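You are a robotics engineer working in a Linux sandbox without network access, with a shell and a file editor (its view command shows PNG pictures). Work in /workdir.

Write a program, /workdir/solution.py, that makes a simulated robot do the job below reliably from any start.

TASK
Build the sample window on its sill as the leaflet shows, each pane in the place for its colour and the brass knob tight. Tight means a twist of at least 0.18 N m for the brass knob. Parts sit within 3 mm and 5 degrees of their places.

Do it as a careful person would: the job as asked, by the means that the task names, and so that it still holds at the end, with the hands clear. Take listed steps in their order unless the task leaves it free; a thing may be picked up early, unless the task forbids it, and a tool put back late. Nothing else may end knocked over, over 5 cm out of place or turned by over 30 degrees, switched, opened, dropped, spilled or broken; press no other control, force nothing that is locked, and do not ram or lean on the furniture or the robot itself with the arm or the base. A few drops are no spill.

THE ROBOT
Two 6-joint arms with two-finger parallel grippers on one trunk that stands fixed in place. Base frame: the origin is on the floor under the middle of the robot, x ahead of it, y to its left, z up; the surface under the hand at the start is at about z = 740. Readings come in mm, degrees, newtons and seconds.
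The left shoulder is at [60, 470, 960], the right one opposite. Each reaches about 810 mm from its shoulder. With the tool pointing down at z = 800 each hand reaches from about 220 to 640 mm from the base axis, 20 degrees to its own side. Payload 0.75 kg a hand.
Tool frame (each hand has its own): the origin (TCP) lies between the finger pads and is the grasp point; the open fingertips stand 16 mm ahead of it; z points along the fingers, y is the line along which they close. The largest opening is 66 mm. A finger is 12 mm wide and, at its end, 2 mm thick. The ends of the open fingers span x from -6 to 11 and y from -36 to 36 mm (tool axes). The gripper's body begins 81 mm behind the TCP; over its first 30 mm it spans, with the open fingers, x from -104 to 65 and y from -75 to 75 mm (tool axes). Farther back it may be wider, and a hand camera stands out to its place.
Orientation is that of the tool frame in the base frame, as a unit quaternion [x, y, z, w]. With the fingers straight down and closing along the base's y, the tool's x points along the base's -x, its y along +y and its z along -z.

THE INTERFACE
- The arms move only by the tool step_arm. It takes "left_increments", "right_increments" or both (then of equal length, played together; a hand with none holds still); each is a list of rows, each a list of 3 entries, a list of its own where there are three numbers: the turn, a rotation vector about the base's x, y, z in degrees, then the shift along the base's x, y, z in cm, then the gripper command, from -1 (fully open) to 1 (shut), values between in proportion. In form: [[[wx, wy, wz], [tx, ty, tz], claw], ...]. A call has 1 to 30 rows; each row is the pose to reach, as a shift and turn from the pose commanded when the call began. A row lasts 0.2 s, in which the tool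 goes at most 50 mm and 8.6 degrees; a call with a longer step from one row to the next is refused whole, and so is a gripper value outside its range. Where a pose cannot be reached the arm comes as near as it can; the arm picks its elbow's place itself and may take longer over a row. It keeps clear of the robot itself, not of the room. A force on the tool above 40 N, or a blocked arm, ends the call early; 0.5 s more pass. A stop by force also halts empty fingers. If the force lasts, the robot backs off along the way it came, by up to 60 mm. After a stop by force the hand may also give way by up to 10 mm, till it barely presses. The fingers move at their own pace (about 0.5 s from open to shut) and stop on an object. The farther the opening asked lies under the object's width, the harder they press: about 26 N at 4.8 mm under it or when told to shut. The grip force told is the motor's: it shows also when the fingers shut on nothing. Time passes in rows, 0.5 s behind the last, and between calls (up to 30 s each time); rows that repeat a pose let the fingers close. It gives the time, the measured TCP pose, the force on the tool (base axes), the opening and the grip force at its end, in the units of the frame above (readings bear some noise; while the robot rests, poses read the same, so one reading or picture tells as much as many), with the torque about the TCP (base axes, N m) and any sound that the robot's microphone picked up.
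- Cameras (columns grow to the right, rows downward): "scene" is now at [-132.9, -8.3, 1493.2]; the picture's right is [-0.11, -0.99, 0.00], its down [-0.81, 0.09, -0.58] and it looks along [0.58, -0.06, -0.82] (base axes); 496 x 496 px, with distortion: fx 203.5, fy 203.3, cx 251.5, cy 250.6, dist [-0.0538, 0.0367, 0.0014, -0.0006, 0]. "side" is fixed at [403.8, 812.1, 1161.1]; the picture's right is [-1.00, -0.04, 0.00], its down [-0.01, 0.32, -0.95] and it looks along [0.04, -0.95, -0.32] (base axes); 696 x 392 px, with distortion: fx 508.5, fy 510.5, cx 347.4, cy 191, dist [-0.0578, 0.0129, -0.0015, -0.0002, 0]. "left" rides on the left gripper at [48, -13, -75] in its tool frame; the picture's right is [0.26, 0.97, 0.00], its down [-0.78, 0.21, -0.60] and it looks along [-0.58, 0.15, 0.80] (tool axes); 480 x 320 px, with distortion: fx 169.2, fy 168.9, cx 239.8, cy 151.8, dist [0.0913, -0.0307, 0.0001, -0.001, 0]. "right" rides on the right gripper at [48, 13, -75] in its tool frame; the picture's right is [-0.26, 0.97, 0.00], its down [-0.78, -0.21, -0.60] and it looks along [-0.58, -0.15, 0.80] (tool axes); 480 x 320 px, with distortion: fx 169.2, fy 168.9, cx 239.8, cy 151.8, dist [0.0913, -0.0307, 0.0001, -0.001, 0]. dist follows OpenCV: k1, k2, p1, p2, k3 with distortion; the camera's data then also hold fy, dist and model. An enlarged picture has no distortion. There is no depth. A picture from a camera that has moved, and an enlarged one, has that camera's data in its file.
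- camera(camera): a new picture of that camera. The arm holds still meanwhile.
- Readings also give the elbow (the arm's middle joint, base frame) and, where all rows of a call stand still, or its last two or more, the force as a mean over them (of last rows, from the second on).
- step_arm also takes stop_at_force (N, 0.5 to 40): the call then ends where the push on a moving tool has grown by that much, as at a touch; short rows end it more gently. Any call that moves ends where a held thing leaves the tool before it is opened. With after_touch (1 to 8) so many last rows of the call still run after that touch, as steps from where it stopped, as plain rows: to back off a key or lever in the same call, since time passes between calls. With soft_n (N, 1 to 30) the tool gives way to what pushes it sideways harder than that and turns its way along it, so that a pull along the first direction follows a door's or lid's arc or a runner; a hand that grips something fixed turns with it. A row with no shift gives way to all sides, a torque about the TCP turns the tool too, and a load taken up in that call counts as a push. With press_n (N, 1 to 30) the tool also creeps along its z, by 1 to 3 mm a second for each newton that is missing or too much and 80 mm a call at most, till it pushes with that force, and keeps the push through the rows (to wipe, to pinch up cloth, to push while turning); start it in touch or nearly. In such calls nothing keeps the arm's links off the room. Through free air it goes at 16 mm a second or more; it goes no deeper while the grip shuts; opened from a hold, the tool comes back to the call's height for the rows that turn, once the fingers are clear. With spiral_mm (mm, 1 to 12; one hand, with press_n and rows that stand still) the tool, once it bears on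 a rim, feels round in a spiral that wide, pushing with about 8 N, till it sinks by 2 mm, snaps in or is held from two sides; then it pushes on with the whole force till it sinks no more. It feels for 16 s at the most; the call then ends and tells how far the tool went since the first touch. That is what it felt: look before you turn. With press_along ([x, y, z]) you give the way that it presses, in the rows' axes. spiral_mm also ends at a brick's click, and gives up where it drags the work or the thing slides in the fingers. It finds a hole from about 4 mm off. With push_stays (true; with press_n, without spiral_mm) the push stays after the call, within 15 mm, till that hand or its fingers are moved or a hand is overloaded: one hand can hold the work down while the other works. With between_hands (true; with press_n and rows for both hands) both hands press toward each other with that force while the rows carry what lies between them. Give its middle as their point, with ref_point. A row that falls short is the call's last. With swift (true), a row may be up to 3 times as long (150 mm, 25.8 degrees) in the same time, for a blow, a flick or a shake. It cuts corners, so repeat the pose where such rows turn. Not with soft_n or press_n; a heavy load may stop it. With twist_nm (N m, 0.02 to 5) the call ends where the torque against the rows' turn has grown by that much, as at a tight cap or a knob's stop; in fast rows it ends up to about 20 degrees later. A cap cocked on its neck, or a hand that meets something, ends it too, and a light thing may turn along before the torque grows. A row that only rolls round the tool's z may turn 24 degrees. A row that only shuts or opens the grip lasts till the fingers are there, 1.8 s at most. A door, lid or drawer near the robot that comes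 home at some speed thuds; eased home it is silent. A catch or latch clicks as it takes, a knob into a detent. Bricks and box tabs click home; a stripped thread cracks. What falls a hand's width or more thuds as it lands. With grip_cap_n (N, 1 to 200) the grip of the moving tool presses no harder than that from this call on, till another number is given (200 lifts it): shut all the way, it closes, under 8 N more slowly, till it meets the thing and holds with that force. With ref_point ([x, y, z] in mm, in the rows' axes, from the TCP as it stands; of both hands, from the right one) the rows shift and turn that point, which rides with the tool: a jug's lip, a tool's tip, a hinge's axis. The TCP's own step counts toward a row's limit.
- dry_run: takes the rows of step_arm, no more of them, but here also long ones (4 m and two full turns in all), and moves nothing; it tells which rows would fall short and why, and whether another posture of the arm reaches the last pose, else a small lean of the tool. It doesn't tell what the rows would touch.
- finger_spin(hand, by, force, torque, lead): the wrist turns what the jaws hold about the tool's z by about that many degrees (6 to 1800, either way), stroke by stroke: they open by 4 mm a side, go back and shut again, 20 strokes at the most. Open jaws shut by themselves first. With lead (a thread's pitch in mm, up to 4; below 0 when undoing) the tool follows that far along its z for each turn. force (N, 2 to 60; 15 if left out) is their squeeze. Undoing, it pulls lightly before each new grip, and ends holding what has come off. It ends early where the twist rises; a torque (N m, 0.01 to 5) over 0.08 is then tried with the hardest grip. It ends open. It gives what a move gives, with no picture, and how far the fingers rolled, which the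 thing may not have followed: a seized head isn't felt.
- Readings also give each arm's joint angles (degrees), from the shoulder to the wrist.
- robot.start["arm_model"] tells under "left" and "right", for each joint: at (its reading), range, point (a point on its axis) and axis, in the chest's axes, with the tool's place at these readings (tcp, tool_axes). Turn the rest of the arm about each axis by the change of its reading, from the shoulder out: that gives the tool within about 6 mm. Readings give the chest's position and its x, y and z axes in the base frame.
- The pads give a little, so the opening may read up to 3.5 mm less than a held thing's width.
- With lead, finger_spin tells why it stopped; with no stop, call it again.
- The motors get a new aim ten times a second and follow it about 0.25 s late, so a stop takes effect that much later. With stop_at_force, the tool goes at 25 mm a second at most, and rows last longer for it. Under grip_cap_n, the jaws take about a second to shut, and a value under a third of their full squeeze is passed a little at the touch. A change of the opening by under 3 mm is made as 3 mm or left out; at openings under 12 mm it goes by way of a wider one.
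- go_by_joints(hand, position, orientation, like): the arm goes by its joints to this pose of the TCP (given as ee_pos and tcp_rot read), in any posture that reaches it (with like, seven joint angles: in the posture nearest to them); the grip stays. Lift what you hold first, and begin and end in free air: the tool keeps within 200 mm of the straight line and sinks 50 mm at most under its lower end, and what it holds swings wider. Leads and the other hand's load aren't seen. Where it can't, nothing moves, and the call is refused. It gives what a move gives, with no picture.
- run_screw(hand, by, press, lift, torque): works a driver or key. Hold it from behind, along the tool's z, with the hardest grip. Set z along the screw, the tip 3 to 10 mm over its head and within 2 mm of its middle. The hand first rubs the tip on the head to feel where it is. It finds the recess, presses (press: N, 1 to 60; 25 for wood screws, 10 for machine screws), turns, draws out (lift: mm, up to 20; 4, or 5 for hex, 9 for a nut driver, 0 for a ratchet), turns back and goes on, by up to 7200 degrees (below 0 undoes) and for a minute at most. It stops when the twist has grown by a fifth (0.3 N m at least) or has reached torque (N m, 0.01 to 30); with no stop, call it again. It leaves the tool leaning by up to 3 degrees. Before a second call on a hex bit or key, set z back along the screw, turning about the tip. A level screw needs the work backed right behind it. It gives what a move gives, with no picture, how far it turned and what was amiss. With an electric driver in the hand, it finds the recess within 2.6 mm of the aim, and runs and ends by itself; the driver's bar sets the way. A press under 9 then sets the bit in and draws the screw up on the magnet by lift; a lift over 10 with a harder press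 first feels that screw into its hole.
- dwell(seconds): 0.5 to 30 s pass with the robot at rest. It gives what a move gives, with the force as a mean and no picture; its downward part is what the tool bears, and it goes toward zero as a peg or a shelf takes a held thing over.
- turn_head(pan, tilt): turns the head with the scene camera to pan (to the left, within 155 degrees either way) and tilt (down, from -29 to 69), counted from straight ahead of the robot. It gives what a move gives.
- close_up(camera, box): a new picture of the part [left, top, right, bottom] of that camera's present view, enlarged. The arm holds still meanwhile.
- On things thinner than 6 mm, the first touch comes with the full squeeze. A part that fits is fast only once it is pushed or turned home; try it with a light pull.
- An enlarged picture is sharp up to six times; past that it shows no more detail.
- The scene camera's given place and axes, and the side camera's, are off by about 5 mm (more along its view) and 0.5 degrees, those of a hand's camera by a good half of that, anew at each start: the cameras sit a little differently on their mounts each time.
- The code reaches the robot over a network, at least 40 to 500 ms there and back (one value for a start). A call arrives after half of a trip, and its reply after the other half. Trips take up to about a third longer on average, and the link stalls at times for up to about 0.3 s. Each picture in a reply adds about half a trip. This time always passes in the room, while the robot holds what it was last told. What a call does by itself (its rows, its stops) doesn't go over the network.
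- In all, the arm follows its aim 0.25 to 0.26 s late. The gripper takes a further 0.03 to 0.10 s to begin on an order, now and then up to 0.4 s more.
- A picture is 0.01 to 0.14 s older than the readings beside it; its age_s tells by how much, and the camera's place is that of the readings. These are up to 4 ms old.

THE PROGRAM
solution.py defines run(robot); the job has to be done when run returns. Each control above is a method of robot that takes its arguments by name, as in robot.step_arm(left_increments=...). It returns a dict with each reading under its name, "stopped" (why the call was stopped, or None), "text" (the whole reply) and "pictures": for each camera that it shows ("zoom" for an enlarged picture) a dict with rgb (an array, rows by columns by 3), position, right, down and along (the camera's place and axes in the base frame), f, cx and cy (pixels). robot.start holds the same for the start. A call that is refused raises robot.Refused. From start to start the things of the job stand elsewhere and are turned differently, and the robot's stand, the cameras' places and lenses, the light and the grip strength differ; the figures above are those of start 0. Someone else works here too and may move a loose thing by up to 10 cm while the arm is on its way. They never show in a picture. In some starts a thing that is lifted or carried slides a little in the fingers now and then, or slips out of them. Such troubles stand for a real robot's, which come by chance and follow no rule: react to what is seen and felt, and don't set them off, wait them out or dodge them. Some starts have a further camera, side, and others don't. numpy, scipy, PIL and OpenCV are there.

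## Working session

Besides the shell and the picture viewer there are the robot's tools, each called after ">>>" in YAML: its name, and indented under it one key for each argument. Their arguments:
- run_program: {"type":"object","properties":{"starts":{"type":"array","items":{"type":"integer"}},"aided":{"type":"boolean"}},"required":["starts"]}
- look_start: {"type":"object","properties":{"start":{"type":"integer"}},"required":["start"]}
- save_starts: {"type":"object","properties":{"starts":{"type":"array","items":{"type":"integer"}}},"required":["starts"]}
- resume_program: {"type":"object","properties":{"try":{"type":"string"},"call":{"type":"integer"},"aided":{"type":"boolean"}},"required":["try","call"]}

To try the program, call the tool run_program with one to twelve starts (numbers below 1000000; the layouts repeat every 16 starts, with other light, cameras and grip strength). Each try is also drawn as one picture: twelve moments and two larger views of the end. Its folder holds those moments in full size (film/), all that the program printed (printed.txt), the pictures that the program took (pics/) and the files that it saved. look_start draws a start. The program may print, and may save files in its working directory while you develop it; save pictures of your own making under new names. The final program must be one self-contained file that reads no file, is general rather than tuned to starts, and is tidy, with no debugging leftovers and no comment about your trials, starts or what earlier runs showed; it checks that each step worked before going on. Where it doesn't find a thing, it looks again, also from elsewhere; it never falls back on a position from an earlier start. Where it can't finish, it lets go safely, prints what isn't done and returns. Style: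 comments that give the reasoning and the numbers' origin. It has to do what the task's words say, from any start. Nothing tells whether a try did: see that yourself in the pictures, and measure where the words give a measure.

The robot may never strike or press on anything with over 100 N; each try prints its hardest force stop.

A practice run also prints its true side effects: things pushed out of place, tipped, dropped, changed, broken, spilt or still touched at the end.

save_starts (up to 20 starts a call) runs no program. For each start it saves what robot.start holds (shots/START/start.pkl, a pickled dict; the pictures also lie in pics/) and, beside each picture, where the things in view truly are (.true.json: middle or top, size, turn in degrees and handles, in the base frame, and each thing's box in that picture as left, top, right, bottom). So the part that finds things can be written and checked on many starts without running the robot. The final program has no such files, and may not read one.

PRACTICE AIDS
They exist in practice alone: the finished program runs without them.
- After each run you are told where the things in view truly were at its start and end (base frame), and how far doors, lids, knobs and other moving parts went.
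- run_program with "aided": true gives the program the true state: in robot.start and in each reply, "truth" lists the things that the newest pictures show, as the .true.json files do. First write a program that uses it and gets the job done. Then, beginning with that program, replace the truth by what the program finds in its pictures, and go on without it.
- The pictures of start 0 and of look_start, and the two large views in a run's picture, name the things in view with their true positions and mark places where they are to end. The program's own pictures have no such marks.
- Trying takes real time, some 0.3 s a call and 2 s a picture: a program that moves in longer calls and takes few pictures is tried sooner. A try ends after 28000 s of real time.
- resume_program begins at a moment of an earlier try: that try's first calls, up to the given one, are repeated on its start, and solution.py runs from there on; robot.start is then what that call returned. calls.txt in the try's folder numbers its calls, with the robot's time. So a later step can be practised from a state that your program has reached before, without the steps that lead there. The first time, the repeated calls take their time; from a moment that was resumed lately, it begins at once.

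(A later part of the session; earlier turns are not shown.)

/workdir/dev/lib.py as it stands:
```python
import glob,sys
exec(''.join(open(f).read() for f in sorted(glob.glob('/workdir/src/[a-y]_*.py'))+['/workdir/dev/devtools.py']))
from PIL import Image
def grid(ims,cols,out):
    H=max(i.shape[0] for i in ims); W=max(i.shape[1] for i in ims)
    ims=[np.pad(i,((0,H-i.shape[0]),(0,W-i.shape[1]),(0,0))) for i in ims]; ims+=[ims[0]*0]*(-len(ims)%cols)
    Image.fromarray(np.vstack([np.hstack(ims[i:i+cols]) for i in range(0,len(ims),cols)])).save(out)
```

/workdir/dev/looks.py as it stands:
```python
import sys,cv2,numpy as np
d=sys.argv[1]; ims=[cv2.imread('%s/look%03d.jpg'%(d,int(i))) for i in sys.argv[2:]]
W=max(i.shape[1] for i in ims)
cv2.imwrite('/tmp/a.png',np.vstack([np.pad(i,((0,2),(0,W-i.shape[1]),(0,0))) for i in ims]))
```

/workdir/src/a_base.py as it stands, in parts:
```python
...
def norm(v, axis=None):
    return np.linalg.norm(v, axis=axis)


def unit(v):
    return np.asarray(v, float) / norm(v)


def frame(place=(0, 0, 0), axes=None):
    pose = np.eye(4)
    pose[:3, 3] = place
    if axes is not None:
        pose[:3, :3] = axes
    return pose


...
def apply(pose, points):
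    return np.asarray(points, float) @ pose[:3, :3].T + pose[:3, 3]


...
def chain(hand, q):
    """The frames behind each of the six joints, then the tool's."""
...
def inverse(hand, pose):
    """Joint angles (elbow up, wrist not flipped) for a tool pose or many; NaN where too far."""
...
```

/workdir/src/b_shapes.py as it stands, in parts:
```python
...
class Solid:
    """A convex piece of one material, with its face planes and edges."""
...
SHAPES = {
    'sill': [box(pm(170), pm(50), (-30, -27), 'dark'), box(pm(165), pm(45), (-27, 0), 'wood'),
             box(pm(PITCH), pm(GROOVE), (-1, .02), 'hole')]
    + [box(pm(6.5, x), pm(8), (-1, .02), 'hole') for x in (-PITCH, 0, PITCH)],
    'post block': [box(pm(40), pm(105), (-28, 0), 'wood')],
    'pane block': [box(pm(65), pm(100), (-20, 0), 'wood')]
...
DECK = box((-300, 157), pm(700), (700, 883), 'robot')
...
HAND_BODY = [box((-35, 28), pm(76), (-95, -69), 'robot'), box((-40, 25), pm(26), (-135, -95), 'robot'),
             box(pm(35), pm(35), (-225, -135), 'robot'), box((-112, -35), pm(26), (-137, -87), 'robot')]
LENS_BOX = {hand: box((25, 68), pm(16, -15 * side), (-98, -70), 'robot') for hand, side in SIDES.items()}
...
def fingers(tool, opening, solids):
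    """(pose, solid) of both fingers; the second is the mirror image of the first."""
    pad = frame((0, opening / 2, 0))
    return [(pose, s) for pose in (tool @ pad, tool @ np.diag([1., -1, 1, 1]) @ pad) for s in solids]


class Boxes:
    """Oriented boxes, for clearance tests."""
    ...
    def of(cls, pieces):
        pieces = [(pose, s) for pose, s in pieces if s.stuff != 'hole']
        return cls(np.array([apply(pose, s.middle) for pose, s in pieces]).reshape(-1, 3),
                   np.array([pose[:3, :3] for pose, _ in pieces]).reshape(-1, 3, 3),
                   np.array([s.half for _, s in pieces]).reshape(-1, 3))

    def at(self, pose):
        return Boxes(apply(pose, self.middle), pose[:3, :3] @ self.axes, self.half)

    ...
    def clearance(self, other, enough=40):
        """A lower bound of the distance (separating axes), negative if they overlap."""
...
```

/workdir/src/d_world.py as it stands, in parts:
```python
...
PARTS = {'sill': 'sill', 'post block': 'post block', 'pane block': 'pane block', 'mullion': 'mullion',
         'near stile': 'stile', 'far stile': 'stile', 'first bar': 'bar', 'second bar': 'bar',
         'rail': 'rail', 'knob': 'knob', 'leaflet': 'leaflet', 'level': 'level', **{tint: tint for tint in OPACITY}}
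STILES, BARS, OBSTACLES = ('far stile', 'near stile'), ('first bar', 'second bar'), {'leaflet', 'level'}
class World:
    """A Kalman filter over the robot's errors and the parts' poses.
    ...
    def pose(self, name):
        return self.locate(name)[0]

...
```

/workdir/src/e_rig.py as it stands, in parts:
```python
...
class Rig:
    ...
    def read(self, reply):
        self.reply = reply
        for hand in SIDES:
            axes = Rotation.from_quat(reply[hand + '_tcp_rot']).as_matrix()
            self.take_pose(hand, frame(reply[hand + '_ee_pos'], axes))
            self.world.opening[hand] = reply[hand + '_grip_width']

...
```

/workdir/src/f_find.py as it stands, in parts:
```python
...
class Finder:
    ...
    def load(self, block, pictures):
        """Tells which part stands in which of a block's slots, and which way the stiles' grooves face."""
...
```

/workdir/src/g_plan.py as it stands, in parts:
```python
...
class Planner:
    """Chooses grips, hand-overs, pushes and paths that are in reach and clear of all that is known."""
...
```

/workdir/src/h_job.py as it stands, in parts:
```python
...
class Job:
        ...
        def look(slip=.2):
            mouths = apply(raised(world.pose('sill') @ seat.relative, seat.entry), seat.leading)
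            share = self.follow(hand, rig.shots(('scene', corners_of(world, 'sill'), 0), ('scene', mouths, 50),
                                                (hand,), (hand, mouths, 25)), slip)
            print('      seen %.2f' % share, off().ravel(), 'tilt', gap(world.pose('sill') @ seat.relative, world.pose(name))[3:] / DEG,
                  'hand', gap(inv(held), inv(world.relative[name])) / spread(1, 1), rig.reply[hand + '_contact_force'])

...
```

```bash
cd /workdir && cat > /tmp/q.py <<'E'
exec(open('/workdir/dev/lib.py').read())
import pickle,re
D=pickle.load(open('runs/026_start34/probe.pkl','rb'))
w=World(); P=Planner(w); deck=Boxes.of([(np.eye(4),DECK)])
rows=[]
for hand,A,T,t in D:
    m=re.findall(r'row (\d): ([^;]*); short by ([\d.]+) mm',t)
    if m and m[0][0]!='3': print('early',t[:150]); continue
    s=float(m[0][2]) if m else 0
    if m and 'body' not in m[0][1]: print(t[:150]); continue
    X=frame(unit((60,0,30))*s)@T
    q=inverse(hand,X); fr=chain(hand,q)
    parts=[Boxes.of([(X,s_)]).clearance(deck,100) for s_ in HAND_BODY+[LENS_BOX[hand]]]+[P.fingers(36).at(X).clearance(deck,100)]+[P.LINKS[k].at(fr[k]).clearance(deck,100) for k in (1,2)]
    rows.append((hand=='left',s,X[0,3],X[1,3],X[2,3],np.argmin(parts),min(parts)))
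R=np.array(rows); hit=R[:,1]>0
print(len(R),hit.sum())
for k in range(8):
    m=hit&(R[:,5]==k)
    if m.any(): print(k,m.sum(),np.percentile(R[m,6],[0,25,50,75,90,100]),'free',np.percentile(R[~hit&(R[:,5]==k),6],[0,50,100]) if (~hit&(R[:,5]==k)).any() else '')
for lo in range(0,450,50):
    m=(np.abs(R[:,3])>=lo)&(np.abs(R[:,3])<lo+50)
    print(lo,m.sum(),(m&hit).sum(),np.percentile(R[m&hit,6],[0,25,50,75,100]) if (m&hit).any() else '')
print(R[hit][np.argsort(-R[hit,6])[:20]])
E
python3 /tmp/q.py
```

```text
early right hand would fall short: row 1, 2, 3 (row 1: joint 6 at its end (1 is at the shoulder); short by 53.0 mm and 12.0 degrees; no clear posture reache
early right hand would fall short: row 1, 2, 3 (row 1: joint 6 at its end (1 is at the shoulder); short by 91.0 mm and 35.0 degrees; no clear posture reache
early right hand would fall short: row 1, 2, 3 (row 1: the arm can't take that pose from this posture; short by 96.0 mm and 64.0 degrees; no clear posture r
early right hand would fall short: row 1, 2, 3 (row 1: the arm can't take that pose from this posture; short by 40.0 mm and 22.0 degrees; no clear posture r
early right hand would fall short: row 1, 2, 3 (row 1: joint 6 at its end (1 is at the shoulder); short by 28.0 mm and 12.0 degrees; no clear posture reache
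early right hand would fall short: row 1, 2, 3 (row 1: joint 6 at its end (1 is at the shoulder); short by 108.0 mm and 49.0 degrees; no clear posture reach
early right hand would fall short: row 1, 2, 3 (row 1: joint 6 at its end (1 is at the shoulder); short by 66.0 mm and 58.0 degrees; no clear posture reache
early right hand would fall short: row 1, 2, 3 (row 1: joint 4 at its end (1 is at the shoulder); short by 34.0 mm and 28.0 degrees; no clear posture reache
early right hand would fall short: row 1, 2, 3 (row 1: joint 6 at its end (1 is at the shoulder); short by 84.0 mm and 38.0 degrees; another posture of the 
early right hand would fall short: row 1, 2, 3 (row 1: joint 6 at its end (1 is at the shoulder); short by 105.0 mm and 70.0 degrees; no clear posture reach
early right hand would fall short: row 1, 2, 3 (row 1: joint 6 at its end (1 is at the shoulder); short by 53.0 mm and 22.0 degrees; another posture of the 
early right hand would fall short: row 1, 2, 3 (row 1: joint 6 at its end (1 is at the shoulder); short by 5.0 mm and 2.0 degrees; no clear posture reaches 
early right hand would fall short: row 1, 2, 3 (row 1: joint 6 at its end (1 is at the shoulder); short by 99.0 mm and 54.0 degrees; another posture of the 
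early right hand would fall short: row 2, 3 (row 2: joint 4 at its end (1 is at the shoulder); short by 71.0 mm and 0.0 degrees; another posture of the arm 
early right hand would fall short: row 1, 2, 3 (row 1: joint 6 at its end (1 is at the shoulder); short by 57.0 mm and 19.0 degrees; no clear posture reache
early right hand would fall short: row 1, 2, 3 (row 1: the arm can't take that pose from this posture; short by 88.0 mm and 15.0 degrees; another posture of
early right hand would fall short: row 1, 2, 3 (row 1: the arm can't take that pose from this posture; short by 101.0 mm and 65.0 degrees; another posture o
early right hand would fall short: row 1, 2, 3 (row 1: joint 6 at its end (1 is at the shoulder); short by 65.0 mm and 40.0 degrees; no clear posture reache
early right hand would fall short: row 1, 2, 3 (row 1: joint 6 at its end (1 is at the shoulder); short by 133.0 mm and 69.0 degrees; another posture of the
early right hand would fall short: row 1, 2, 3 (row 1: joint 6 at its end (1 is at the shoulder); short by 110.0 mm and 83.0 degrees; no clear posture reach
early right hand would fall short: row 1, 2, 3 (row 1: joint 6 at its end (1 is at the shoulder); short by 83.0 mm and 70.0 degrees; no clear posture reache
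early right hand would fall short: row 2, 3 (row 2: joint 6 at its end (1 is at the shoulder); short by 58.0 mm and 0.0 degrees; another posture of the arm 
early right hand would fall short: row 1, 2, 3 (row 1: joint 6 at its end (1 is at the shoulder); short by 35.0 mm and 16.0 degrees; another posture of the 
early right hand would fall short: row 1, 2, 3 (row 1: joint 6 at its end (1 is at the shoulder); short by 130.0 mm and 85.0 degrees; no clear posture reach
early right hand would fall short: row 1, 2, 3 (row 1: joint 6 at its end (1 is at the shoulder); short by 112.0 mm and 32.0 degrees; another posture of the
early right hand would fall short: row 1, 2, 3 (row 1: joint 6 at its end (1 is at the shoulder); short by 47.0 mm and 20.0 degrees; no clear posture reache
early right hand would fall short: row 1, 2, 3 (row 1: joint 6 at its end (1 is at the shoulder); short by 86.0 mm and 30.0 degrees; another posture of the 
early right hand would fall short: row 1, 2, 3 (row 1: joint 6 at its end (1 is at the shoulder); short by 31.0 mm and 14.0 degrees; another posture of the 
early right hand would fall short: row 1, 2, 3 (row 1: joint 6 at its end (1 is at the shoulder); short by 62.0 mm and 23.0 degrees; another posture of the 
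early right hand would fall short: row 1, 2, 3 (row 1: joint 6 at its end (1 is at the shoulder); short by 34.0 mm and 13.0 degrees; another posture of the 
early right hand would fall short: row 1, 2, 3 (row 1: joint 6 at its end (1 is at the shoulder); short by 155.0 mm and 71.0 degrees; no clear posture reach
early right hand would fall short: row 1, 2, 3 (row 1: joint 6 at its end (1 is at the shoulder); short by 19.0 mm and 11.0 degrees; another posture of the 
early right hand would fall short: row 1, 2, 3 (row 1: joint 6 at its end (1 is at the shoulder); short by 66.0 mm and 84.0 degrees; another posture of the 
early right hand would fall short: row 1, 2, 3 (row 1: joint 4 at its end (1 is at the shoulder); short by 28.0 mm and 8.0 degrees; another posture of the a
early right hand would fall short: row 1, 2, 3 (row 1: joint 6 at its end (1 is at the shoulder); short by 43.0 mm and 31.0 degrees; no clear posture reache
early right hand would fall short: row 1, 2, 3 (row 1: the arm can't take that pose from this posture; short by 95.0 mm and 47.0 degrees; no clear posture r
early right hand would fall short: row 1, 2, 3 (row 1: the arm can't take that pose from this posture; short by 117.0 mm and 66.0 degrees; no clear posture 
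early right hand would fall short: row 2, 3 (row 2: joint 6 at its end (1 is at the shoulder); short by 63.0 mm and 1.0 degrees; no clear posture reaches th
early right hand would fall short: row 1, 2, 3 (row 1: joint 6 at its end (1 is at the shoulder); short by 128.0 mm and 48.0 degrees; no clear posture reach
early right hand would fall short: row 1, 2, 3 (row 1: joint 6 at its end (1 is at the shoulder); short by 21.0 mm and 6.0 degrees; another posture of the a
early right hand would fall short: row 1, 2, 3 (row 1: joint 6 at its end (1 is at the shoulder); short by 98.0 mm and 60.0 degrees; another posture of the 
early right hand would fall short: row 1, 2, 3 (row 1: joint 6 at its end (1 is at the shoulder); short by 63.0 mm and 40.0 degrees; another posture of the 
early right hand would fall short: row 1, 2, 3 (row 1: joint 6 at its end (1 is at the shoulder); short by 22.0 mm and 15.0 degrees; another posture of the 
early right hand would fall short: row 2, 3 (row 2: joint 6 at its end (1 is at the shoulder); short by 70.0 mm and 0.0 degrees; no clear posture reaches th
early right hand would fall short: row 1, 2, 3 (row 1: joint 4 at its end (1 is at the shoulder); short by 12.0 mm and 6.0 degrees; another posture of the a
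early left hand would fall short: row 1, 2, 3 (row 1: joint 6 at its end (1 is at the shoulder); short by 61.0 mm and 42.0 degrees; no clear posture reaches
early left hand would fall short: row 1, 2, 3 (row 1: joint 6 at its end (1 is at the shoulder); short by 35.0 mm and 15.0 degrees; another posture of the a
early left hand would fall short: row 1, 2, 3 (row 1: joint 6 at its end (1 is at the shoulder); short by 122.0 mm and 84.0 degrees; no clear posture reache
early left hand would fall short: row 1, 2, 3 (row 1: joint 6 at its end (1 is at the shoulder); short by 90.0 mm and 62.0 degrees; no clear posture reaches
early left hand would fall short: row 1, 2, 3 (row 1: joint 6 at its end (1 is at the shoulder); short by 38.0 mm and 15.0 degrees; another posture of the a
early left hand would fall short: row 1, 2, 3 (row 1: joint 6 at its end (1 is at the shoulder); short by 43.0 mm and 20.0 degrees; another posture of the a
early left hand would fall short: row 1, 2, 3 (row 1: joint 6 at its end (1 is at the shoulder); short by 75.0 mm and 38.0 degrees; another posture of the a
early left hand would fall short: row 1, 2, 3 (row 1: joint 6 at its end (1 is at the shoulder); short by 34.0 mm and 12.0 degrees; no clear posture reaches
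early left hand would fall short: row 1, 2, 3 (row 1: joint 6 at its end (1 is at the shoulder); short by 77.0 mm and 52.0 degrees; another posture of the a
early left hand would fall short: row 1, 2, 3 (row 1: joint 6 at its end (1 is at the shoulder); short by 48.0 mm and 19.0 degrees; no clear posture reaches
early left hand would fall short: row 1, 2, 3 (row 1: joint 6 at its end (1 is at the shoulder); short by 81.0 mm and 63.0 degrees; no clear posture reaches
early left hand would fall short: row 1, 2, 3 (row 1: joint 6 at its end (1 is at the shoulder); short by 47.0 mm and 20.0 degrees; another posture of the a
early left hand would fall short: row 1, 2, 3 (row 1: joint 6 at its end (1 is at the shoulder); short by 175.0 mm and 60.0 degrees; no clear posture reache
early left hand would fall short: row 1, 2, 3 (row 1: joint 6 at its end (1 is at the shoulder); short by 9.0 mm and 1.0 degrees; no clear posture reaches t
early left hand would fall short: row 1, 2, 3 (row 1: joint 6 at its end (1 is at the shoulder); short by 13.0 mm and 6.0 degrees; no clear posture reaches 
early left hand would fall short: row 1, 2, 3 (row 1: joint 6 at its end (1 is at the shoulder); short by 179.0 mm and 80.0 degrees; no clear posture reache
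289 131
0 70 [-14.89  -1.43   3.48   7.69  10.7   19.44] free [-24.15  -6.61  -0.19]
2 10 [-12.22  -3.54  -0.95   3.44   5.72   7.76] free [-16.04 -11.55  -7.71]
3 18 [-9.48  0.73  4.66  7.73  9.26 14.67] free [-31.23 -10.28  -0.51]
4 29 [-21.11  -2.85  -0.12   7.68   9.58  13.82] free [-26.39  -8.68  -0.38]
5 4 [ 3.07  3.08  7.63 13.07 14.65 15.71] free [-8.24 -2.53 -0.4 ]
0 17 5 [-8.23 -4.72 -1.38  4.06  5.61]
50 26 9 [-2.12  0.68  6.04 10.7  15.71]
100 35 10 [-0.91  1.86  5.02  7.86 14.67]
150 29 9 [-14.89  -9.48  -0.7    3.43  16.47]
200 29 13 [-13.51  -3.07   4.98   9.55  12.72]
250 34 16 [-21.11  -4.27   1.05   7.5   13.82]
300 37 15 [-8.87  3.73  6.13  9.2  14.55]
350 40 27 [-5.83 -1.48  0.3   5.46  9.5 ]
400 42 27 [-9.58 -3.07  3.07  6.86 19.44]
[[   0.     25.    247.97 -408.56  757.75    0.     19.44]
 [   0.     29.    235.71 -181.45  784.18    0.     16.47]
 [   1.     21.    219.14   51.22  841.05    5.     15.71]
 [   0.     36.    333.19 -140.87  779.2     3.     14.67]
 [   0.     32.    279.98 -300.19  778.65    0.     14.55]
 [   0.     20.    266.81 -291.26  763.42    4.     13.82]
 [   0.     20.    237.67  -77.09  805.37    0.     12.82]
 [   1.     21.    226.34  226.04  770.59    4.     12.72]
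 [   0.     22.    227.13 -413.77  855.14    5.     12.18]
 [   1.     21.    231.11  121.5   788.77    0.     12.  ]
 [   0.     23.    259.96 -429.02  852.73    0.     11.42]
 [   0.     31.    339.1  -229.23  801.46    3.     10.86]
 [   0.     24.    260.95 -212.99  763.52    0.     10.76]
 [   0.     38.    286.78  -64.43  800.33    0.     10.7 ]
 [   0.     32.    234.97 -314.84  787.34    0.     10.21]
 [   1.     35.    243.23  422.04  795.76    0.     10.18]
 [   0.     15.    245.78 -326.19  785.85    0.     10.12]
 [   1.     25.    267.38  445.26  773.07    4.     10.09]
 [   1.     25.    234.11  241.76  763.86    0.      9.55]
 [   1.     11.    229.69  358.47  789.59    0.      9.5 ]]
```

```bash
cd /workdir && grep -v '^$' runs/025_start35/printed.txt | awk '/== 01/,/== 11/' | grep -v 'swoop\|search' | sed -E 's/^(  look [0-9]+ \(#[0-9]+\)).*/\1/' | cut -c1-210 | grep -v '^  look' | head -120
```

```text
== 01 (call 12, 8 s)
fetch rail R w28 at(0,4) tilt 10 az 90 camup [ 290. -300.]
SETBACK the rail is not where it was
fetch rail R w28 at(0,4) tilt 10 az 90 camup [ 290. -300.]
SETBACK the rail is not where it was
fetch rail R w28 at(0,4) tilt 10 az 90 camup [ 290. -300.]
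SETBACK the rail is not where it was
fetch rail R w28 at(0,4) tilt 10 az 90 camup [ 290. -300.]
SETBACK the rail is not where it was
== 02 (call 68, 176 s)
== 03 (call 68, 176 s)
== 04 (call 68, 176 s)
== 05 (call 68, 176 s)
== 06 (call 68, 176 s)
== 07 (call 68, 176 s)
mullion L w24 at(0,60) tilt 50 az -60 camup pass cost 3.6
SETBACK the mullion is not where it was
mullion L w24 at(0,60) tilt 50 az -60 camup pass cost 3.6
   SHIFTED mullion 0.24959108076140246 0.6657038025836414 [-1.56  6.48  0.12  0.92  0.98 -1.77]
   width 23.4 24.3 off [ 1.28 -0.49 -0.73  0.01  0.21 -0.02]
   SHIFTED mullion 0.25532797551128084 0.5022032095216074 [ 3.94  0.08 -0.53 -0.01  0.65  0.39]
   width 23.0 24.7 off [-0.89 -2.91  1.77  0.18  0.    0.19]
mullion R w24 at(1,129) tilt 29 az 94 camup seat cost 1.0
      seen 0.80 [ 1.1  -3.23 28.86] tilt [-1.39 -0.25 -0.26] hand [-0.05  0.06  0.1  -0.43 -0.16 -0.42] [18.7, 12.1, 3.5]
   q [ 33.45  44.54  50.09  26.13  68.57 114.87] fall 0
      seen 0.82 [-0.15 -0.08  9.33] tilt [ 0.13  0.23 -0.13] hand [-0.2  -0.01  0.23 -0.49 -0.35 -0.3 ] [2.7, 1.3, 5.7]
      seen 0.81 [-0.06 -0.65  5.37] tilt [-0.31 -0.02  0.1 ] hand [-0.21 -0.03  0.26 -0.59 -0.36 -0.34] [0.1, 0.7, 5.2]
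      seen 0.80 [ 1.09 -1.47 -3.42] tilt [-0.65 -0.46 -0.03] hand [ 0.07  0.09  0.   -0.71 -0.04 -0.52] [-8.0, -4.7, 1.7]
      seen 0.82 [ 0.7  -1.43 -5.54] tilt [-0.7  -0.34 -0.01] hand [ 0.15  0.09 -0.15 -0.73 -0.11 -0.51] [1.6, 1.2, 4.8]
      seen 0.82 [  1.29  -1.96 -15.02] tilt [-0.65 -0.27 -0.25] hand [ 0.2   0.14 -0.17 -0.85 -0.01 -0.69] [3.9, 3.0, -0.5]
      seen 0.81 [  0.69  -1.45 -22.35] tilt [-0.43 -0.33 -0.25] hand [ 0.02  0.06 -0.12 -0.94  0.51 -0.55] [-0.8, -1.4, 0.4]
   let go at [-0.35]
   left [-0.32  0.03  0.2  -0.11  0.17  0.06] 0.8037832087303087 
== 08 (call 166, 333 s)
far stile L w26 at(0,85) tilt 30 az 30 camdn seat cost 1.3
   width 25.4 23.6 off [ 0.88 -0.19  0.97 -0.01  0.05 -0.04]
   SHIFTED far stile 0.4634500861922959 0.8140397348202212 [-0.4   5.39  1.46 -0.75  0.59  0.32]
      seen 0.91 [-0.68  0.44 40.3 ] tilt [-0.68 -0.04  0.53] hand [ 1.59 -0.03  3.4   0.15 -1.04  0.38] [3.3, -3.4, -1.4]
   q [-49.38  43.15  62.07  29.7   56.77 -58.61] fall 0
      seen 0.84 [ 0.96 -0.24  4.91] tilt [-0.1   0.29 -0.25] hand [ 1.58  0.01  3.53  0.14 -1.1   0.36] [3.9, -6.3, 5.5]
      seen 0.79 [-0.36 -0.28  5.7 ] tilt [ 0.35 -0.06  0.14] hand [ 1.53  0.02  3.72  0.13 -1.05  0.34] [2.7, -4.3, 4.9]
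      seen 0.87 [-0.23 -1.23 -4.41] tilt [-0.78 -0.11 -0.02] hand [ 1.56  0.04  3.72  0.14 -1.82  0.2 ] [5.0, -5.4, 4.4]
      seen 0.90 [ -0.14  -0.8  -12.51] tilt [-0.22  0.22 -0.05] hand [ 1.75  0.03  3.72  0.21 -2.09  0.32] [0.6, -0.8, -2.0]
      seen 0.88 [ -0.01  -0.66 -20.77] tilt [-0.64  0.21  0.21] hand [ 1.61  0.13  3.69  0.42 -2.88  0.41] [-5.8, 8.6, -2.8]
   let go at [1.23]
   left [ 0.32 -0.11  0.95 -0.37  0.04 -0.19] 0.7204718525462417 
== 09 (call 226, 398 s)
near stile L w26 at(0,35) tilt 60 az 30 camup pass cost 3.0
   width 25.4 24.4 off [ 0.07 -0.22  0.2   0.29 -0.21 -0.04]
   SHIFTED near stile 0.29609482270234266 0.9092760564514625 [-1.19 -0.17 -1.81  0.61 -1.14  0.28]
   width 25.4 23.5 off [-0.68 -0.12  1.43  0.35 -0.12  0.03]
near stile R w26 at(0,131) tilt 23 az 29 camdn seat cost 0.2
      seen 0.65 [ 5.1  -3.31 33.05] tilt [ 0.35  0.78 -1.43] hand [-0.59 -0.1   0.45 -0.58  0.26 -1.22] [10.3, 6.4, 3.7]
   q [33.97 33.79 64.   -6.37 72.28 31.35] fall 0
      seen 0.76 [-0.5   0.18  6.03] tilt [-0.08 -0.56  0.19] hand [-0.48 -0.08  0.22 -0.14  0.28 -1.34] [1.8, 1.4, 5.1]
      seen 0.80 [ 1.17 -0.19  4.82] tilt [0.01 0.01 0.44] hand [-0.43 -0.02  0.19 -0.03  0.36 -0.94] [-2.5, -1.9, 3.0]
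      seen 0.81 [ 0.77  0.02 -2.19] tilt [ 0.08 -0.08  0.3 ] hand [-0.23  0.05 -0.04  0.09  0.35 -0.48] [2.2, 1.6, 5.2]
      seen 0.83 [ 0.22  0.36 -4.67] tilt [ 0.11 -0.15  0.86] hand [-0.26 -0.02  0.15  0.14  0.27  0.14] [2.3, 1.8, 6.4]
      seen 0.84 [ -0.15   0.21 -11.45] tilt [-0.09 -0.05  0.48] hand [-0.19  0.1  -0.05  0.21  0.27  0.33] [-3.1, -2.1, -0.2]
      seen 0.81 [  0.2    0.2  -21.83] tilt [-0.02  0.11 -0.02] hand [-0.38  0.01  0.33  0.22  0.37  0.26] [-8.4, -5.0, -0.4]
   let go at [0.17]
   left [-0.21  0.02  0.21  0.07  0.04  0.22] 0.8569686791850651 
== 10 (call 311, 496 s)
bronze R w5 at(0,28) tilt 19 az 114 camup seat cost 4.0
   width 3.9 23.6 off [-0.72  0.31  0.56  0.08 -0.04 -0.09]
      seen 0.69 [ 1.63  1.24 34.33  1.62  0.71 33.43] tilt [-0.65  0.47 -0.28] hand [ 0.09 -0.29  0.18 -0.52 -0.83 -0.11] [-13.3, -7.3, -8.7]
   q [ 31.39  39.73  44.47  15.91  83.95 119.29] fall 49
      seen 0.69 [-0.42 -2.17  5.15 -0.42 -2.16  4.77] tilt [-0.16  0.2   0.01] hand [-0.23 -0.11 -0.27 -0.48 -1.12 -0.04] [26.1, 16.9, 5.0]
      seen 0.68 [ 0.48 -0.72  7.13  0.48  0.17  7.24] tilt [ 0.64 -0.06  0.46] hand [-0.49 -0.18 -0.27 -0.21 -0.95  0.36] [26.0, 16.7, 4.8]
      seen 0.66 [-0.37 -0.27  0.91 -0.37 -1.01  0.05] tilt [ 0.32  0.45 -0.39] hand [ 0.48 -0.11 -0.74 -0.26 -0.96  0.05] [23.4, 13.7, 6.7]
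      seen 0.65 [ 0.74 -0.93 -3.42  0.73 -1.46 -3.68] tilt [ 0.16  0.14 -0.28] hand [ 0.24 -0.2  -0.21 -0.28 -0.78  0.12] [15.0, 10.1, 2.2]
   MISSED
      seen 0.70 [ 1.12 -2.71 14.66  1.12 -2.16 14.72] tilt [-0.09 -0.04  0.28] hand [ 0.16 -0.26 -0.14 -0.41 -0.91  0.13] [-13.9, -8.7, -7.4]
      seen 0.71 [ 0.14 -0.54 -4.73  0.14 -0.71 -4.7 ] tilt [ 0.1  -0.01 -0.09] hand [ 0.19 -0.23 -0.08 -0.25 -0.97  0.22] [25.3, 16.0, 3.6]
      seen 0.72 [  0.58  -1.31 -13.9    0.57  -1.6  -13.43] tilt [-0.09 -0.24 -0.15] hand [ 0.29 -0.14 -0.4  -0.23 -0.73  0.21] [16.3, 8.2, 4.1]
      seen 0.62 [   1.75   -0.86 -106.52    1.74   -1.47 -105.33] tilt [-0.51 -0.62 -0.32] hand [-0.23  0.13 -0.8  -0.42 -0.16 -0.1 ] [9.6, 5.0, -0.4]
   let go at [44.48 45.67]
   left [ 0.28 -0.09 -0.74 -0.04  0.12  0.25] 0.6145177696468261 
== 11 (call 404, 588 s)
```

```bash
cd /workdir && grep -v '^$' runs/025_start35/printed.txt | awk '/== 07/,/mullion R/' | grep -v 'swoop\|search' | cut -c1-260; cat > dev/tr.py <<'E'
exec(open('/workdir/dev/lib.py').read())
TN={'window mullion':['mullion'],'window stile':list(STILES),'frosted pane':['frosted'],'bronze pane':['bronze'],'tinted pane':['blue'],'solar pane':['green'],'glazing bar':list(BARS),'head rail':['rail'],'brass knob':['knob'],'window sill':['sill'],'post block':['post block'],'pane block':['pane block']}
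def world_of(look):
    w=World(); w.__dict__.update(copy.deepcopy(look['before'])); w.table=Solid(w.table,'table'); return w
def centre(w,n):
    c=np.vstack([s.corners for s in SHAPES[PARTS[n]]]); return apply(w.pose(n),(c.min(0)+c.max(0))/2)
def truth_at(L,call):
    out={}
    for k,a,r in L['calls'][max(0,call-4):call]:
        got={}
        for t in r.get('truth',[]): got.setdefault(t['name'],[]).append(t)
        out.update(got)
    return out
def errors(L,i):
    w=world_of(L['looks'][i+1]); call=L['looks'][i]['call']; out={}
    for name,ts in truth_at(L,call).items():
        for t in ts:
            ns=[n for n in TN.get(name,[]) if n in w.carrier]
            if ns:
                n=min(ns,key=lambda n:norm(centre(w,n)-t['centre'])); out[n]=centre(w,n)-t['centre']
    return out
if __name__=='__main__':
    L=pickle.load(open(sys.argv[1]+'/log.pkl','rb'))
    for i in range(int(sys.argv[2]),int(sys.argv[3])+1): print(i,L['looks'][i]['call'],' '.join('%s %s'%(n,np.round(e,1)) for n,e in errors(L,i).items() if len(sys.argv)<5 or any(a in n for a in sys.argv[4:])))
E
python3 dev/tr.py runs/025_start35 22 48 sill post mull stile
```

```text
== 07 (call 68, 176 s)
mullion L w24 at(0,60) tilt 50 az -60 camup pass cost 3.6
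  look 28 (#74) 0.8s s l l far stile 108 0.52, first bar 6 0.49, left 75 0.63, mullion 381 0.29, near stile 211 0.44, post block 170 0.61, rail 12 0.71, second bar 15 0.58, sill 80 0.72
  look 29 (#74) 0.5s s l l far stile 110 0.58, left 73 0.61, mullion 395 0.34, near stile 207 0.45, post block 169 0.40, rail 8 0.76, second bar 12 0.56, sill 86 0.64
SETBACK the mullion is not where it was
  look 30 (#80) 0.1s s s s blue 38 0.56, bronze 40 0.61, far stile 44 0.76, first bar 77 0.86, frosted 37 0.61, green 40 0.59, knob 33 0.69, mullion 89 0.77, near stile 116 0.87, pane block 71 0.87, post block 113 0.62, rail 184 0.82, second bar 102 0.92, sill
mullion L w24 at(0,60) tilt 50 az -60 camup pass cost 3.6
  look 31 (#86) 0.3s s l l far stile 107 0.50, left 68 0.65, mullion 373 0.36, near stile 203 0.46, post block 170 0.59, rail 8 0.80, second bar 12 0.62, sill 84 0.68
  look 32 (#86) 0.3s s l l far stile 108 0.50, left 68 0.66, mullion 336 0.37, near stile 206 0.47, post block 168 0.58, rail 8 0.80, second bar 12 0.62, sill 85 0.68
  look 33 (#90) 0.3s s l l far stile 97 0.48, knob 5 0.41, left 96 0.67, mullion 431 0.25, near stile 177 0.51, post block 150 0.57, rail 15 0.71, sill 94 0.70
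  look 34 (#90) 0.5s s l l far stile 126 0.39, knob 5 0.41, left 95 0.68, mullion 420 0.67, near stile 179 0.52, post block 151 0.65, rail 15 0.72, sill 99 0.69
   SHIFTED mullion 0.24959108076140246 0.6657038025836414 [-1.56  6.48  0.12  0.92  0.98 -1.77]
   width 23.4 24.3 off [ 1.28 -0.49 -0.73  0.01  0.21 -0.02]
  look 35 (#98) 0.5s s l l far stile 98 0.24, first bar 3 0.95, left 38 0.69, mullion 455 0.76, near stile 158 0.65, post block 104 0.56, second bar 11 0.64, sill 21 0.76
  look 36 (#102) 0.5s s l l first bar 115 0.87, knob 34 0.63, left 35 0.88, mullion 478 0.71, pane block 29 0.86, post block 8 0.83, rail 220 0.82, sill 286 0.77
  look 37 (#108) 0.3s s r r bronze 4 0.89, first bar 104 0.87, knob 2 0.68, mullion 268 0.26, pane block 11 0.91, post block 7 0.94, rail 242 0.83, right 60 0.92, second bar 12 0.85, sill 247 0.71
  look 38 (#108) 0.4s s r r bronze 4 0.87, first bar 106 0.87, knob 2 0.68, mullion 210 0.50, pane block 11 0.91, post block 7 0.94, rail 242 0.83, right 60 0.92, second bar 12 0.86, sill 245 0.72
   SHIFTED mullion 0.25532797551128084 0.5022032095216074 [ 3.94  0.08 -0.53 -0.01  0.65  0.39]
  look 39 (#112) 0.4s s r r bronze 6 0.84, first bar 123 0.88, knob 2 0.21, mullion 249 0.51, pane block 11 0.91, post block 15 0.81, rail 249 0.80, right 75 0.86, second bar 13 0.86, sill 248 0.72
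  look 40 (#112) 0.3s s r r bronze 6 0.83, first bar 123 0.88, knob 2 0.20, mullion 253 0.49, pane block 11 0.91, post block 14 0.80, rail 248 0.80, right 75 0.86, second bar 13 0.86, sill 248 0.72
   width 23.0 24.7 off [-0.89 -2.91  1.77  0.18  0.    0.19]
  look 41 (#121) 0.3s s r r first bar 80 0.87, mullion 218 0.82, post block 22 0.81, rail 233 0.78, right 44 0.91, second bar 51 0.85, sill 359 0.77
mullion R w24 at(1,129) tilt 29 az 94 camup seat cost 1.0
22 56 far stile [-14.6   6.4   0.1] near stile [-14.    5.9   1.1] mullion [-14.1   5.9   0.5]
23 56 far stile [-14.5   6.4   0.1] near stile [-14.    5.9   1.2] mullion [-14.    5.9   0.5]
24 62 far stile [-14.5   6.4   0.1] near stile [-13.9   5.9   1.2] mullion [-14.    5.9   0.5] sill [-10.9   6.3  -1.1] post block [-14.5   6.   -0. ]
25 62 far stile [-14.4   6.1   0.1] near stile [-13.9   5.6   1.2] mullion [-14.    5.6   0.5] sill [-10.9   6.   -1.1] post block [-14.4   5.7  -0. ]
26 68 far stile [-14.5   6.1   0.1] near stile [-14.    5.6   1.2] mullion [-14.1   5.6   0.5]
27 68 far stile [-14.5   6.1   0.1] near stile [-13.9   5.6   1.3] mullion [-14.    5.6   0.6]
28 74 far stile [-14.5   6.1   0.1] near stile [-13.9   5.6   1.3] mullion [-14.    5.6   0.6] post block [-14.5   5.7   0. ] sill [-10.8   6.   -1.1]
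29 74 far stile [-13.7   5.5   0.2] near stile [-13.2   5.3   1.3] mullion [-13.7   5.1   1. ] post block [-13.7   5.2   0.1] sill [-10.2   5.8  -1.3]
30 80 far stile [-13.8   5.5   0.2] near stile [-13.3   5.3   1.3] mullion [-13.7   5.1   1. ]
31 86 far stile [-13.8   5.5   0.2] near stile [-13.3   5.3   1.3] mullion [-13.7   5.1   1. ] post block [-13.7   5.2   0.2] sill [-10.2   5.8  -1.4]
32 86 far stile [-13.7   5.4   0.3] near stile [-13.1   5.3   1.2] mullion [-13.7   5.    1.1] post block [-13.6   5.2   0.1] sill [-10.1   5.8  -1.4]
33 90 far stile [-13.7   6.4   0.3] near stile [-13.1   5.3   1.2] mullion [-13.7   7.    0.1] post block [-14.6   5.2   0.1] sill [-10.1   5.8  -1.4]
34 90 far stile [-13.9   6.2   0.5] near stile [-13.1   5.2   1.3] mullion [-10.5   9.5  44.2] post block [-14.7   5.1   0.2] sill [-10.1   5.7  -1.4]
35 98 far stile [-14.    6.    0.6] near stile [-13.1   5.1   1.4] mullion [-248.8 -248.8  114.6] post block [-14.6   5.    0.3] sill [-10.    5.7  -1.4]
36 102 far stile [-13.4   5.8   0.7] near stile [-12.5   5.1   1.4] mullion [-6.1  9.2  0.1] sill [-9.6  5.6 -1.5] post block [-13.9   4.9   0.3]
37 108 far stile [-13.4   5.8   0.7] near stile [-12.5   5.1   1.4] mullion [-5.1  9.2 -1.9] sill [-9.6  5.6 -1.5] post block [-13.9   4.9   0.3]
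38 108 far stile [-13.6   5.9   0.7] near stile [-12.6   5.1   1.4] mullion [-4.8  4.5 -2.2] sill [-9.6  5.6 -1.5] post block [-14.1   5.    0.3]
39 112 far stile [-13.6   5.9   0.7] near stile [-12.6   5.1   1.4] mullion [-4.8  4.5 -2.2] sill [-9.6  5.6 -1.5] post block [-14.1   5.    0.3]
40 112 far stile [-13.7   5.9   0.7] near stile [-12.6   5.1   1.4] mullion [-6.5  3.5 -1.7] sill [-9.6  5.6 -1.5] post block [-14.1   5.    0.3]
41 121 far stile [-13.5   5.9   0.7] near stile [-12.5   5.1   1.3] mullion [ 177.1  -44.2 -120.1] sill [-9.6  5.6 -1.5]
42 126 far stile [-13.4   5.9   0.7] near stile [-12.4   5.1   1.3] mullion [ -9.4   4.2 -21.3] sill [-9.7  5.6 -1.5] post block [-13.9   5.    0.3]
43 133 far stile [-13.4   5.8   0.7] near stile [-12.4   5.1   1.3] mullion [-9.   5.8 -4.8] sill [-9.7  5.6 -1.5] post block [-13.9   4.9   0.3]
44 139 far stile [-13.3   5.8   0.7] near stile [-12.4   5.1   1.3] mullion [-10.2   6.1  -8.8] sill [-9.7  5.6 -1.5] post block [-13.9   4.9   0.3]
45 146 far stile [-13.3   5.8   0.7] near stile [-12.4   5.1   1.3] mullion [-9.1  5.7 -3.3] sill [-9.7  5.6 -1.5] post block [-13.8   4.9   0.3]
46 151 far stile [-13.3   5.8   0.7] near stile [-12.4   5.1   1.3] mullion [-10.9   4.1 -11. ] sill [-9.7  5.6 -1.5] post block [-13.8   4.9   0.3]
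47 156 far stile [-13.3   5.8   0.7] near stile [-12.3   5.1   1.3] mullion [-10.    6.3  -9.4] sill [-9.7  5.6 -1.5] post block [-13.8   4.9   0.3]
48 161 far stile [-13.2   5.8   0.7] near stile [-12.3   5.1   1.3] mullion [-9.1  4.7 -2. ] sill [-9.7  5.6 -1.5] post block [-13.8   4.9   0.2]
```

```bash
cd /workdir && python3 dev/looks.py runs/025_start35 28 34 38 && cat src/c_edges.py
```

```text
# ---------------------------------------------------------------- edges in pictures

def camera_pose(picture):
    axes = np.array([picture['right'], picture['down'], picture['along']]).T
    return frame(picture['position'], Rotation.from_matrix(axes).as_matrix())


def project(picture, camera, points):
    seen = apply(inv(camera), points)
    return seen[..., :2] / np.maximum(seen[..., 2:], 1e-3) * picture['f'] + [picture['cx'], picture['cy']]


def rays(picture, camera, pixels):
    flat = (pixels - [picture['cx'], picture['cy']]) / picture['f']
    ways = np.c_[flat, np.ones(len(flat))] @ camera[:3, :3].T
    return ways / norm(ways, 1)[:, None]


def cast(scene, eye, ways):
    """Traces rays through (name, pose, solid) pieces.

    Gives depth, piece and normal of the first hit, the colour seen, and the first opaque piece.
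    """
    count = len(ways)
    depth, piece, normal = np.full((2, count), np.inf), np.full((2, count), -1), np.zeros((2, count, 3))
    for k, (_, pose, solid) in enumerate(scene):
        centre = apply(pose, solid.middle) - eye
        near = np.flatnonzero(centre @ centre - (ways @ centre) ** 2 < solid.half @ solid.half)
        if not len(near):
            continue
        faces = solid.planes[:, :3] @ pose[:3, :3].T
        slant = ways[near] @ faces.T
        slant[np.abs(slant) < 1e-12] = 1e-12
        along = -(solid.planes[:, 3] + faces @ (eye - pose[:3, 3])) / slant
        entries = np.where(slant < 0, along, -np.inf)
        entry, layer = entries.max(1), int(solid.stuff in OPACITY)
        hit = (entry < np.where(slant > 0, along, np.inf).min(1)) & (entry > 0) & (entry < depth[layer, near])
        i = near[hit]
        depth[layer, i], piece[layer, i], normal[layer, i] = entry[hit], k, faces[entries.argmax(1)[hit]]
    glass = depth[1] < depth[0]
    colours = np.array([COLOURS[s.stuff] for _, _, s in scene] + [COLOURS['unknown']], float)
    cover = (np.array([OPACITY.get(s.stuff, 1) for _, _, s in scene] + [0])[piece[1]] * glass)[:, None]
    colour = colours[piece[0]] * (.74 + .26 * normal[0, :, 2:]) * (1 - cover) + .85 * cover * colours[piece[1]]
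    first = glass.astype(int), np.arange(count)
    return depth[first], piece[first], normal[first], colour, piece[0]


def edge_points(picture, camera, scene, names, spacing=7):
    """Points on the named things' edges, spacing pixels apart: place, direction, piece, edge."""
    size, found = np.array(picture['rgb'].shape[1::-1]), [np.zeros((0, 8))]
    for k, (name, pose, solid) in enumerate(scene):
        if name not in names:
            continue
        corners = apply(pose, solid.corners)
        depth, pixels = apply(inv(camera), corners)[:, 2], project(picture, camera, corners)
        if depth.max() < 10 or depth.min() > 10 and ((pixels.max(0) < 0) | (pixels.min(0) > size)).any():
            continue
        for e, (a, b) in enumerate(solid.edges):
            length = norm(pixels[a] - pixels[b])
            if length < 2.5:
                continue
            n = int(np.clip(length / spacing, 1, 300))
            t = (np.arange(n) + .5) / n
            if min(depth[a], depth[b]) > 10:
                t = t * depth[a] / (t * depth[a] + (1 - t) * depth[b])
            line = corners[b] - corners[a]
            found.append(np.c_[corners[a] + t[:, None] * line, np.tile([*unit(line), k, e], (n, 1))])
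    found = np.vstack(found)
    pixels = project(picture, camera, found[:, :3])
    ahead = apply(inv(camera), found[:, :3])[:, 2] > 15
    return found[ahead & (pixels > 5).all(1) & (pixels < size - 6).all(1)]


def visible_edges(picture, camera, scene, names):
    """Those edge points that should show, with their pixel, normal and expected colour step."""
    found = edge_points(picture, camera, scene, names)
    points, own, eye = found[:, :3], found[:, 6].astype(int), camera[:3, 3]
    pixels = project(picture, camera, points)
    along = project(picture, camera, points + .1 * found[:, 3:6]) - pixels
    across = along[:, ::-1] * [1, -1] / (norm(along, 1)[:, None] + 1e-12)
    # Four rays across each point tell what lies on both sides, and whether that is wide enough.
    probes = np.vstack([pixels + k * across for k in (-2.5, -.3, .3, 2.5)])
    depth, piece, normal, colour, behind = (a.reshape(4, len(points), *a.shape[1:])
                                            for a in cast(scene, eye, rays(picture, camera, probes)))
    distance = norm(points - eye, 1)
    close = .5 + 6 * distance / picture['f']
    labels = {}
    surface = np.array([labels.setdefault((n, s.stuff), len(labels)) for n, _, s in scene] + [-1])[piece]
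    stuffs = np.array([s.stuff for _, _, s in scene] + ['unknown'])
    facing = (normal[:-1] * normal[1:]).sum(2)
    same = surface[1] == surface[2]
    jump = np.abs(np.minimum(depth[1], 1e5) - np.minimum(depth[2], 1e5)) > 2 * close
    shows = (((piece[1:3] == own) & (np.abs(depth[1:3] - distance) < close)).any(0)
             & (depth[1:3].min(0) > distance - close) & (surface[0] == surface[1]) & (surface[2] == surface[3])
             & (~same | ((facing[1] < .75) | jump) & (facing[0] > .9) & (facing[2] > .9) & (stuffs[own] != 'finger'))
             & ~(stuffs[piece] == 'robot').any(0))
    edges = dict(point=points, pixel=pixels, across=across, piece=own, line=own * 1000 + found[:, 7],
                 step=np.log(colour[3] / colour[0]), vague=(stuffs[behind] == 'unknown').any(0))
    return {k: v[shows] for k, v in edges.items()}


# Log colour as brightness, red against blue, and green against both.
OPPONENTS = np.array([[1, 1, 1], [1.5, 0, -1.5], [-1, 2, -1]]).T / 3


def edge_matches(picture, edges, doubt, keep=5):
    """The likeliest picture edges across each point (doubt: pixels): offsets and weights."""
    reach = int(np.clip(3 * doubt.max() + 2, 5, 70))
    steps = np.arange(-reach - 3, reach + 4.)
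    line = edges['pixel'][:, None] + steps[:, None] * edges['across'][:, None]
    along, image, profile = edges['across'][:, None, ::-1] * [1, -1], picture['rgb'].astype(np.float32), 0
    for k in range(-2, 3):
        at = (line + k * along).astype(np.float32)
        profile += cv2.remap(image, at[..., 0], at[..., 1], cv2.INTER_LINEAR, borderMode=cv2.BORDER_REPLICATE) / 5
    slope = norm(profile[:, 3:-1] - profile[:, 1:-3], 2)
    before, here, after = slope[:, :-2], slope[:, 1:-1], slope[:, 2:]
    offset = steps[3:-3] + .5 * (before - after) / np.minimum(before - 2 * here + after, -1e-6)
    log = np.log(profile + 6)
    step = (log[:, 5:-1] + log[:, 6:] - log[:, 1:-5] - log[:, :-6]) / 2 @ OPPONENTS
    expected = (edges['step'] @ OPPONENTS)[:, None]
    # Shading changes brightness much more than hue; an unknown background leaves both open.
    width = ([.25, .06, .04] + [.25, .35, .35] * np.abs(expected) + edges['vague'][:, None, None] * [.6, .4, .3])
    contrast = norm(step * [1, 2, 2], 2)
    weight = ((here > before) & (here >= after)) * np.exp(-.5 * (((step - expected) / width) ** 2).sum(2))
    weight *= contrast ** 2 / (contrast ** 2 + .08 ** 2) * here ** 2 / (here ** 2 + 8 ** 2)
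    best = np.argsort(-weight * np.exp(-.5 * (steps[3:-3] / (2 * doubt[:, None] + 3)) ** 2), 1)[:, :keep]
    return np.take_along_axis(offset, best, 1), np.take_along_axis(weight, best, 1)


def edge_slopes(picture, camera, edges):
    """How far each point moves across its edge (pixels) per small motion about the base origin."""
    seen, across = apply(inv(camera), edges['point']), edges['across']
    push = np.c_[across, -(across * seen[:, :2]).sum(1) / seen[:, 2]] * picture['f'] / seen[:, 2:] @ camera[:3, :3].T
    return np.c_[push, np.cross(edges['point'], push)]


class EdgeFit:
    """Robust fit of a state with unit prior to edge points that each have several matches."""
    STRAY = .03  # weight of the guess that none of a point's matches is its edge

    def __init__(self, slopes, offsets, weights, share, noise, prior):
        self.slopes, self.offsets, self.weights = slopes, offsets, weights
        self.share, self.noise, self.prior = share, noise, prior

    def likeness(self, moved, width, rows=slice(None)):
        return self.weights[rows] * np.exp(-.5 * ((moved[..., None] - self.offsets[rows]) / width[:, None]) ** 2)

    def merit(self, moved, width, rows=slice(None)):
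        return (self.share[rows] * np.log1p(self.likeness(moved, width, rows).sum(-1) / self.STRAY)).sum(-1)

    def value(self, state):
        return self.merit(self.slopes @ state, 1.5 * self.noise) - .5 * norm(state - self.prior) ** 2

    def settle(self, state, blurs):
        """Reweighted least squares from coarse to fine: state, information, matched share."""
        for blur in blurs:
            width = np.hypot(self.noise, blur)
            trust = self.likeness(self.slopes @ state, width)
            trust /= trust.sum(1, keepdims=True) + self.STRAY
            gain = self.share / width ** 2
            information = np.eye(len(state)) + (self.slopes.T * gain * trust.sum(1)) @ self.slopes
            state = np.linalg.solve(information, self.prior + self.slopes.T @ (gain * (trust * self.offsets).sum(1)))
        return state, information, trust.sum(1)

    def solve(self, groups, rng):
        """Settles from where it stands, then from random starts within each group of directions."""
        best = self.settle(np.zeros(len(self.prior)), (2, 1.4, 1, .5, 0, 0))
        for ways in groups:
            slopes = self.slopes @ ways
            doubt = norm(slopes, 1)
            rows = rng.permutation(np.flatnonzero(doubt > 1.5))[:250]
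            if len(rows) < 5:
                continue
            start, tries = best[0], rng.normal(size=(1200, ways.shape[1])) * rng.uniform(.3, 1.5, (1200, 1))
            merits = self.merit(self.slopes[rows] @ start + tries @ slopes[rows].T,
                                np.hypot(self.noise, .25 * doubt)[rows], rows) - .5 * (tries ** 2).sum(1)
            for k in np.argsort(-merits)[:5]:
                found = self.settle(start + ways @ tries[k], [b * doubt for b in (.25, .18, .12, .07, .04, .02, 0, 0)])
                if self.value(found[0]) > self.value(best[0]):
                    best = found
        return best
```

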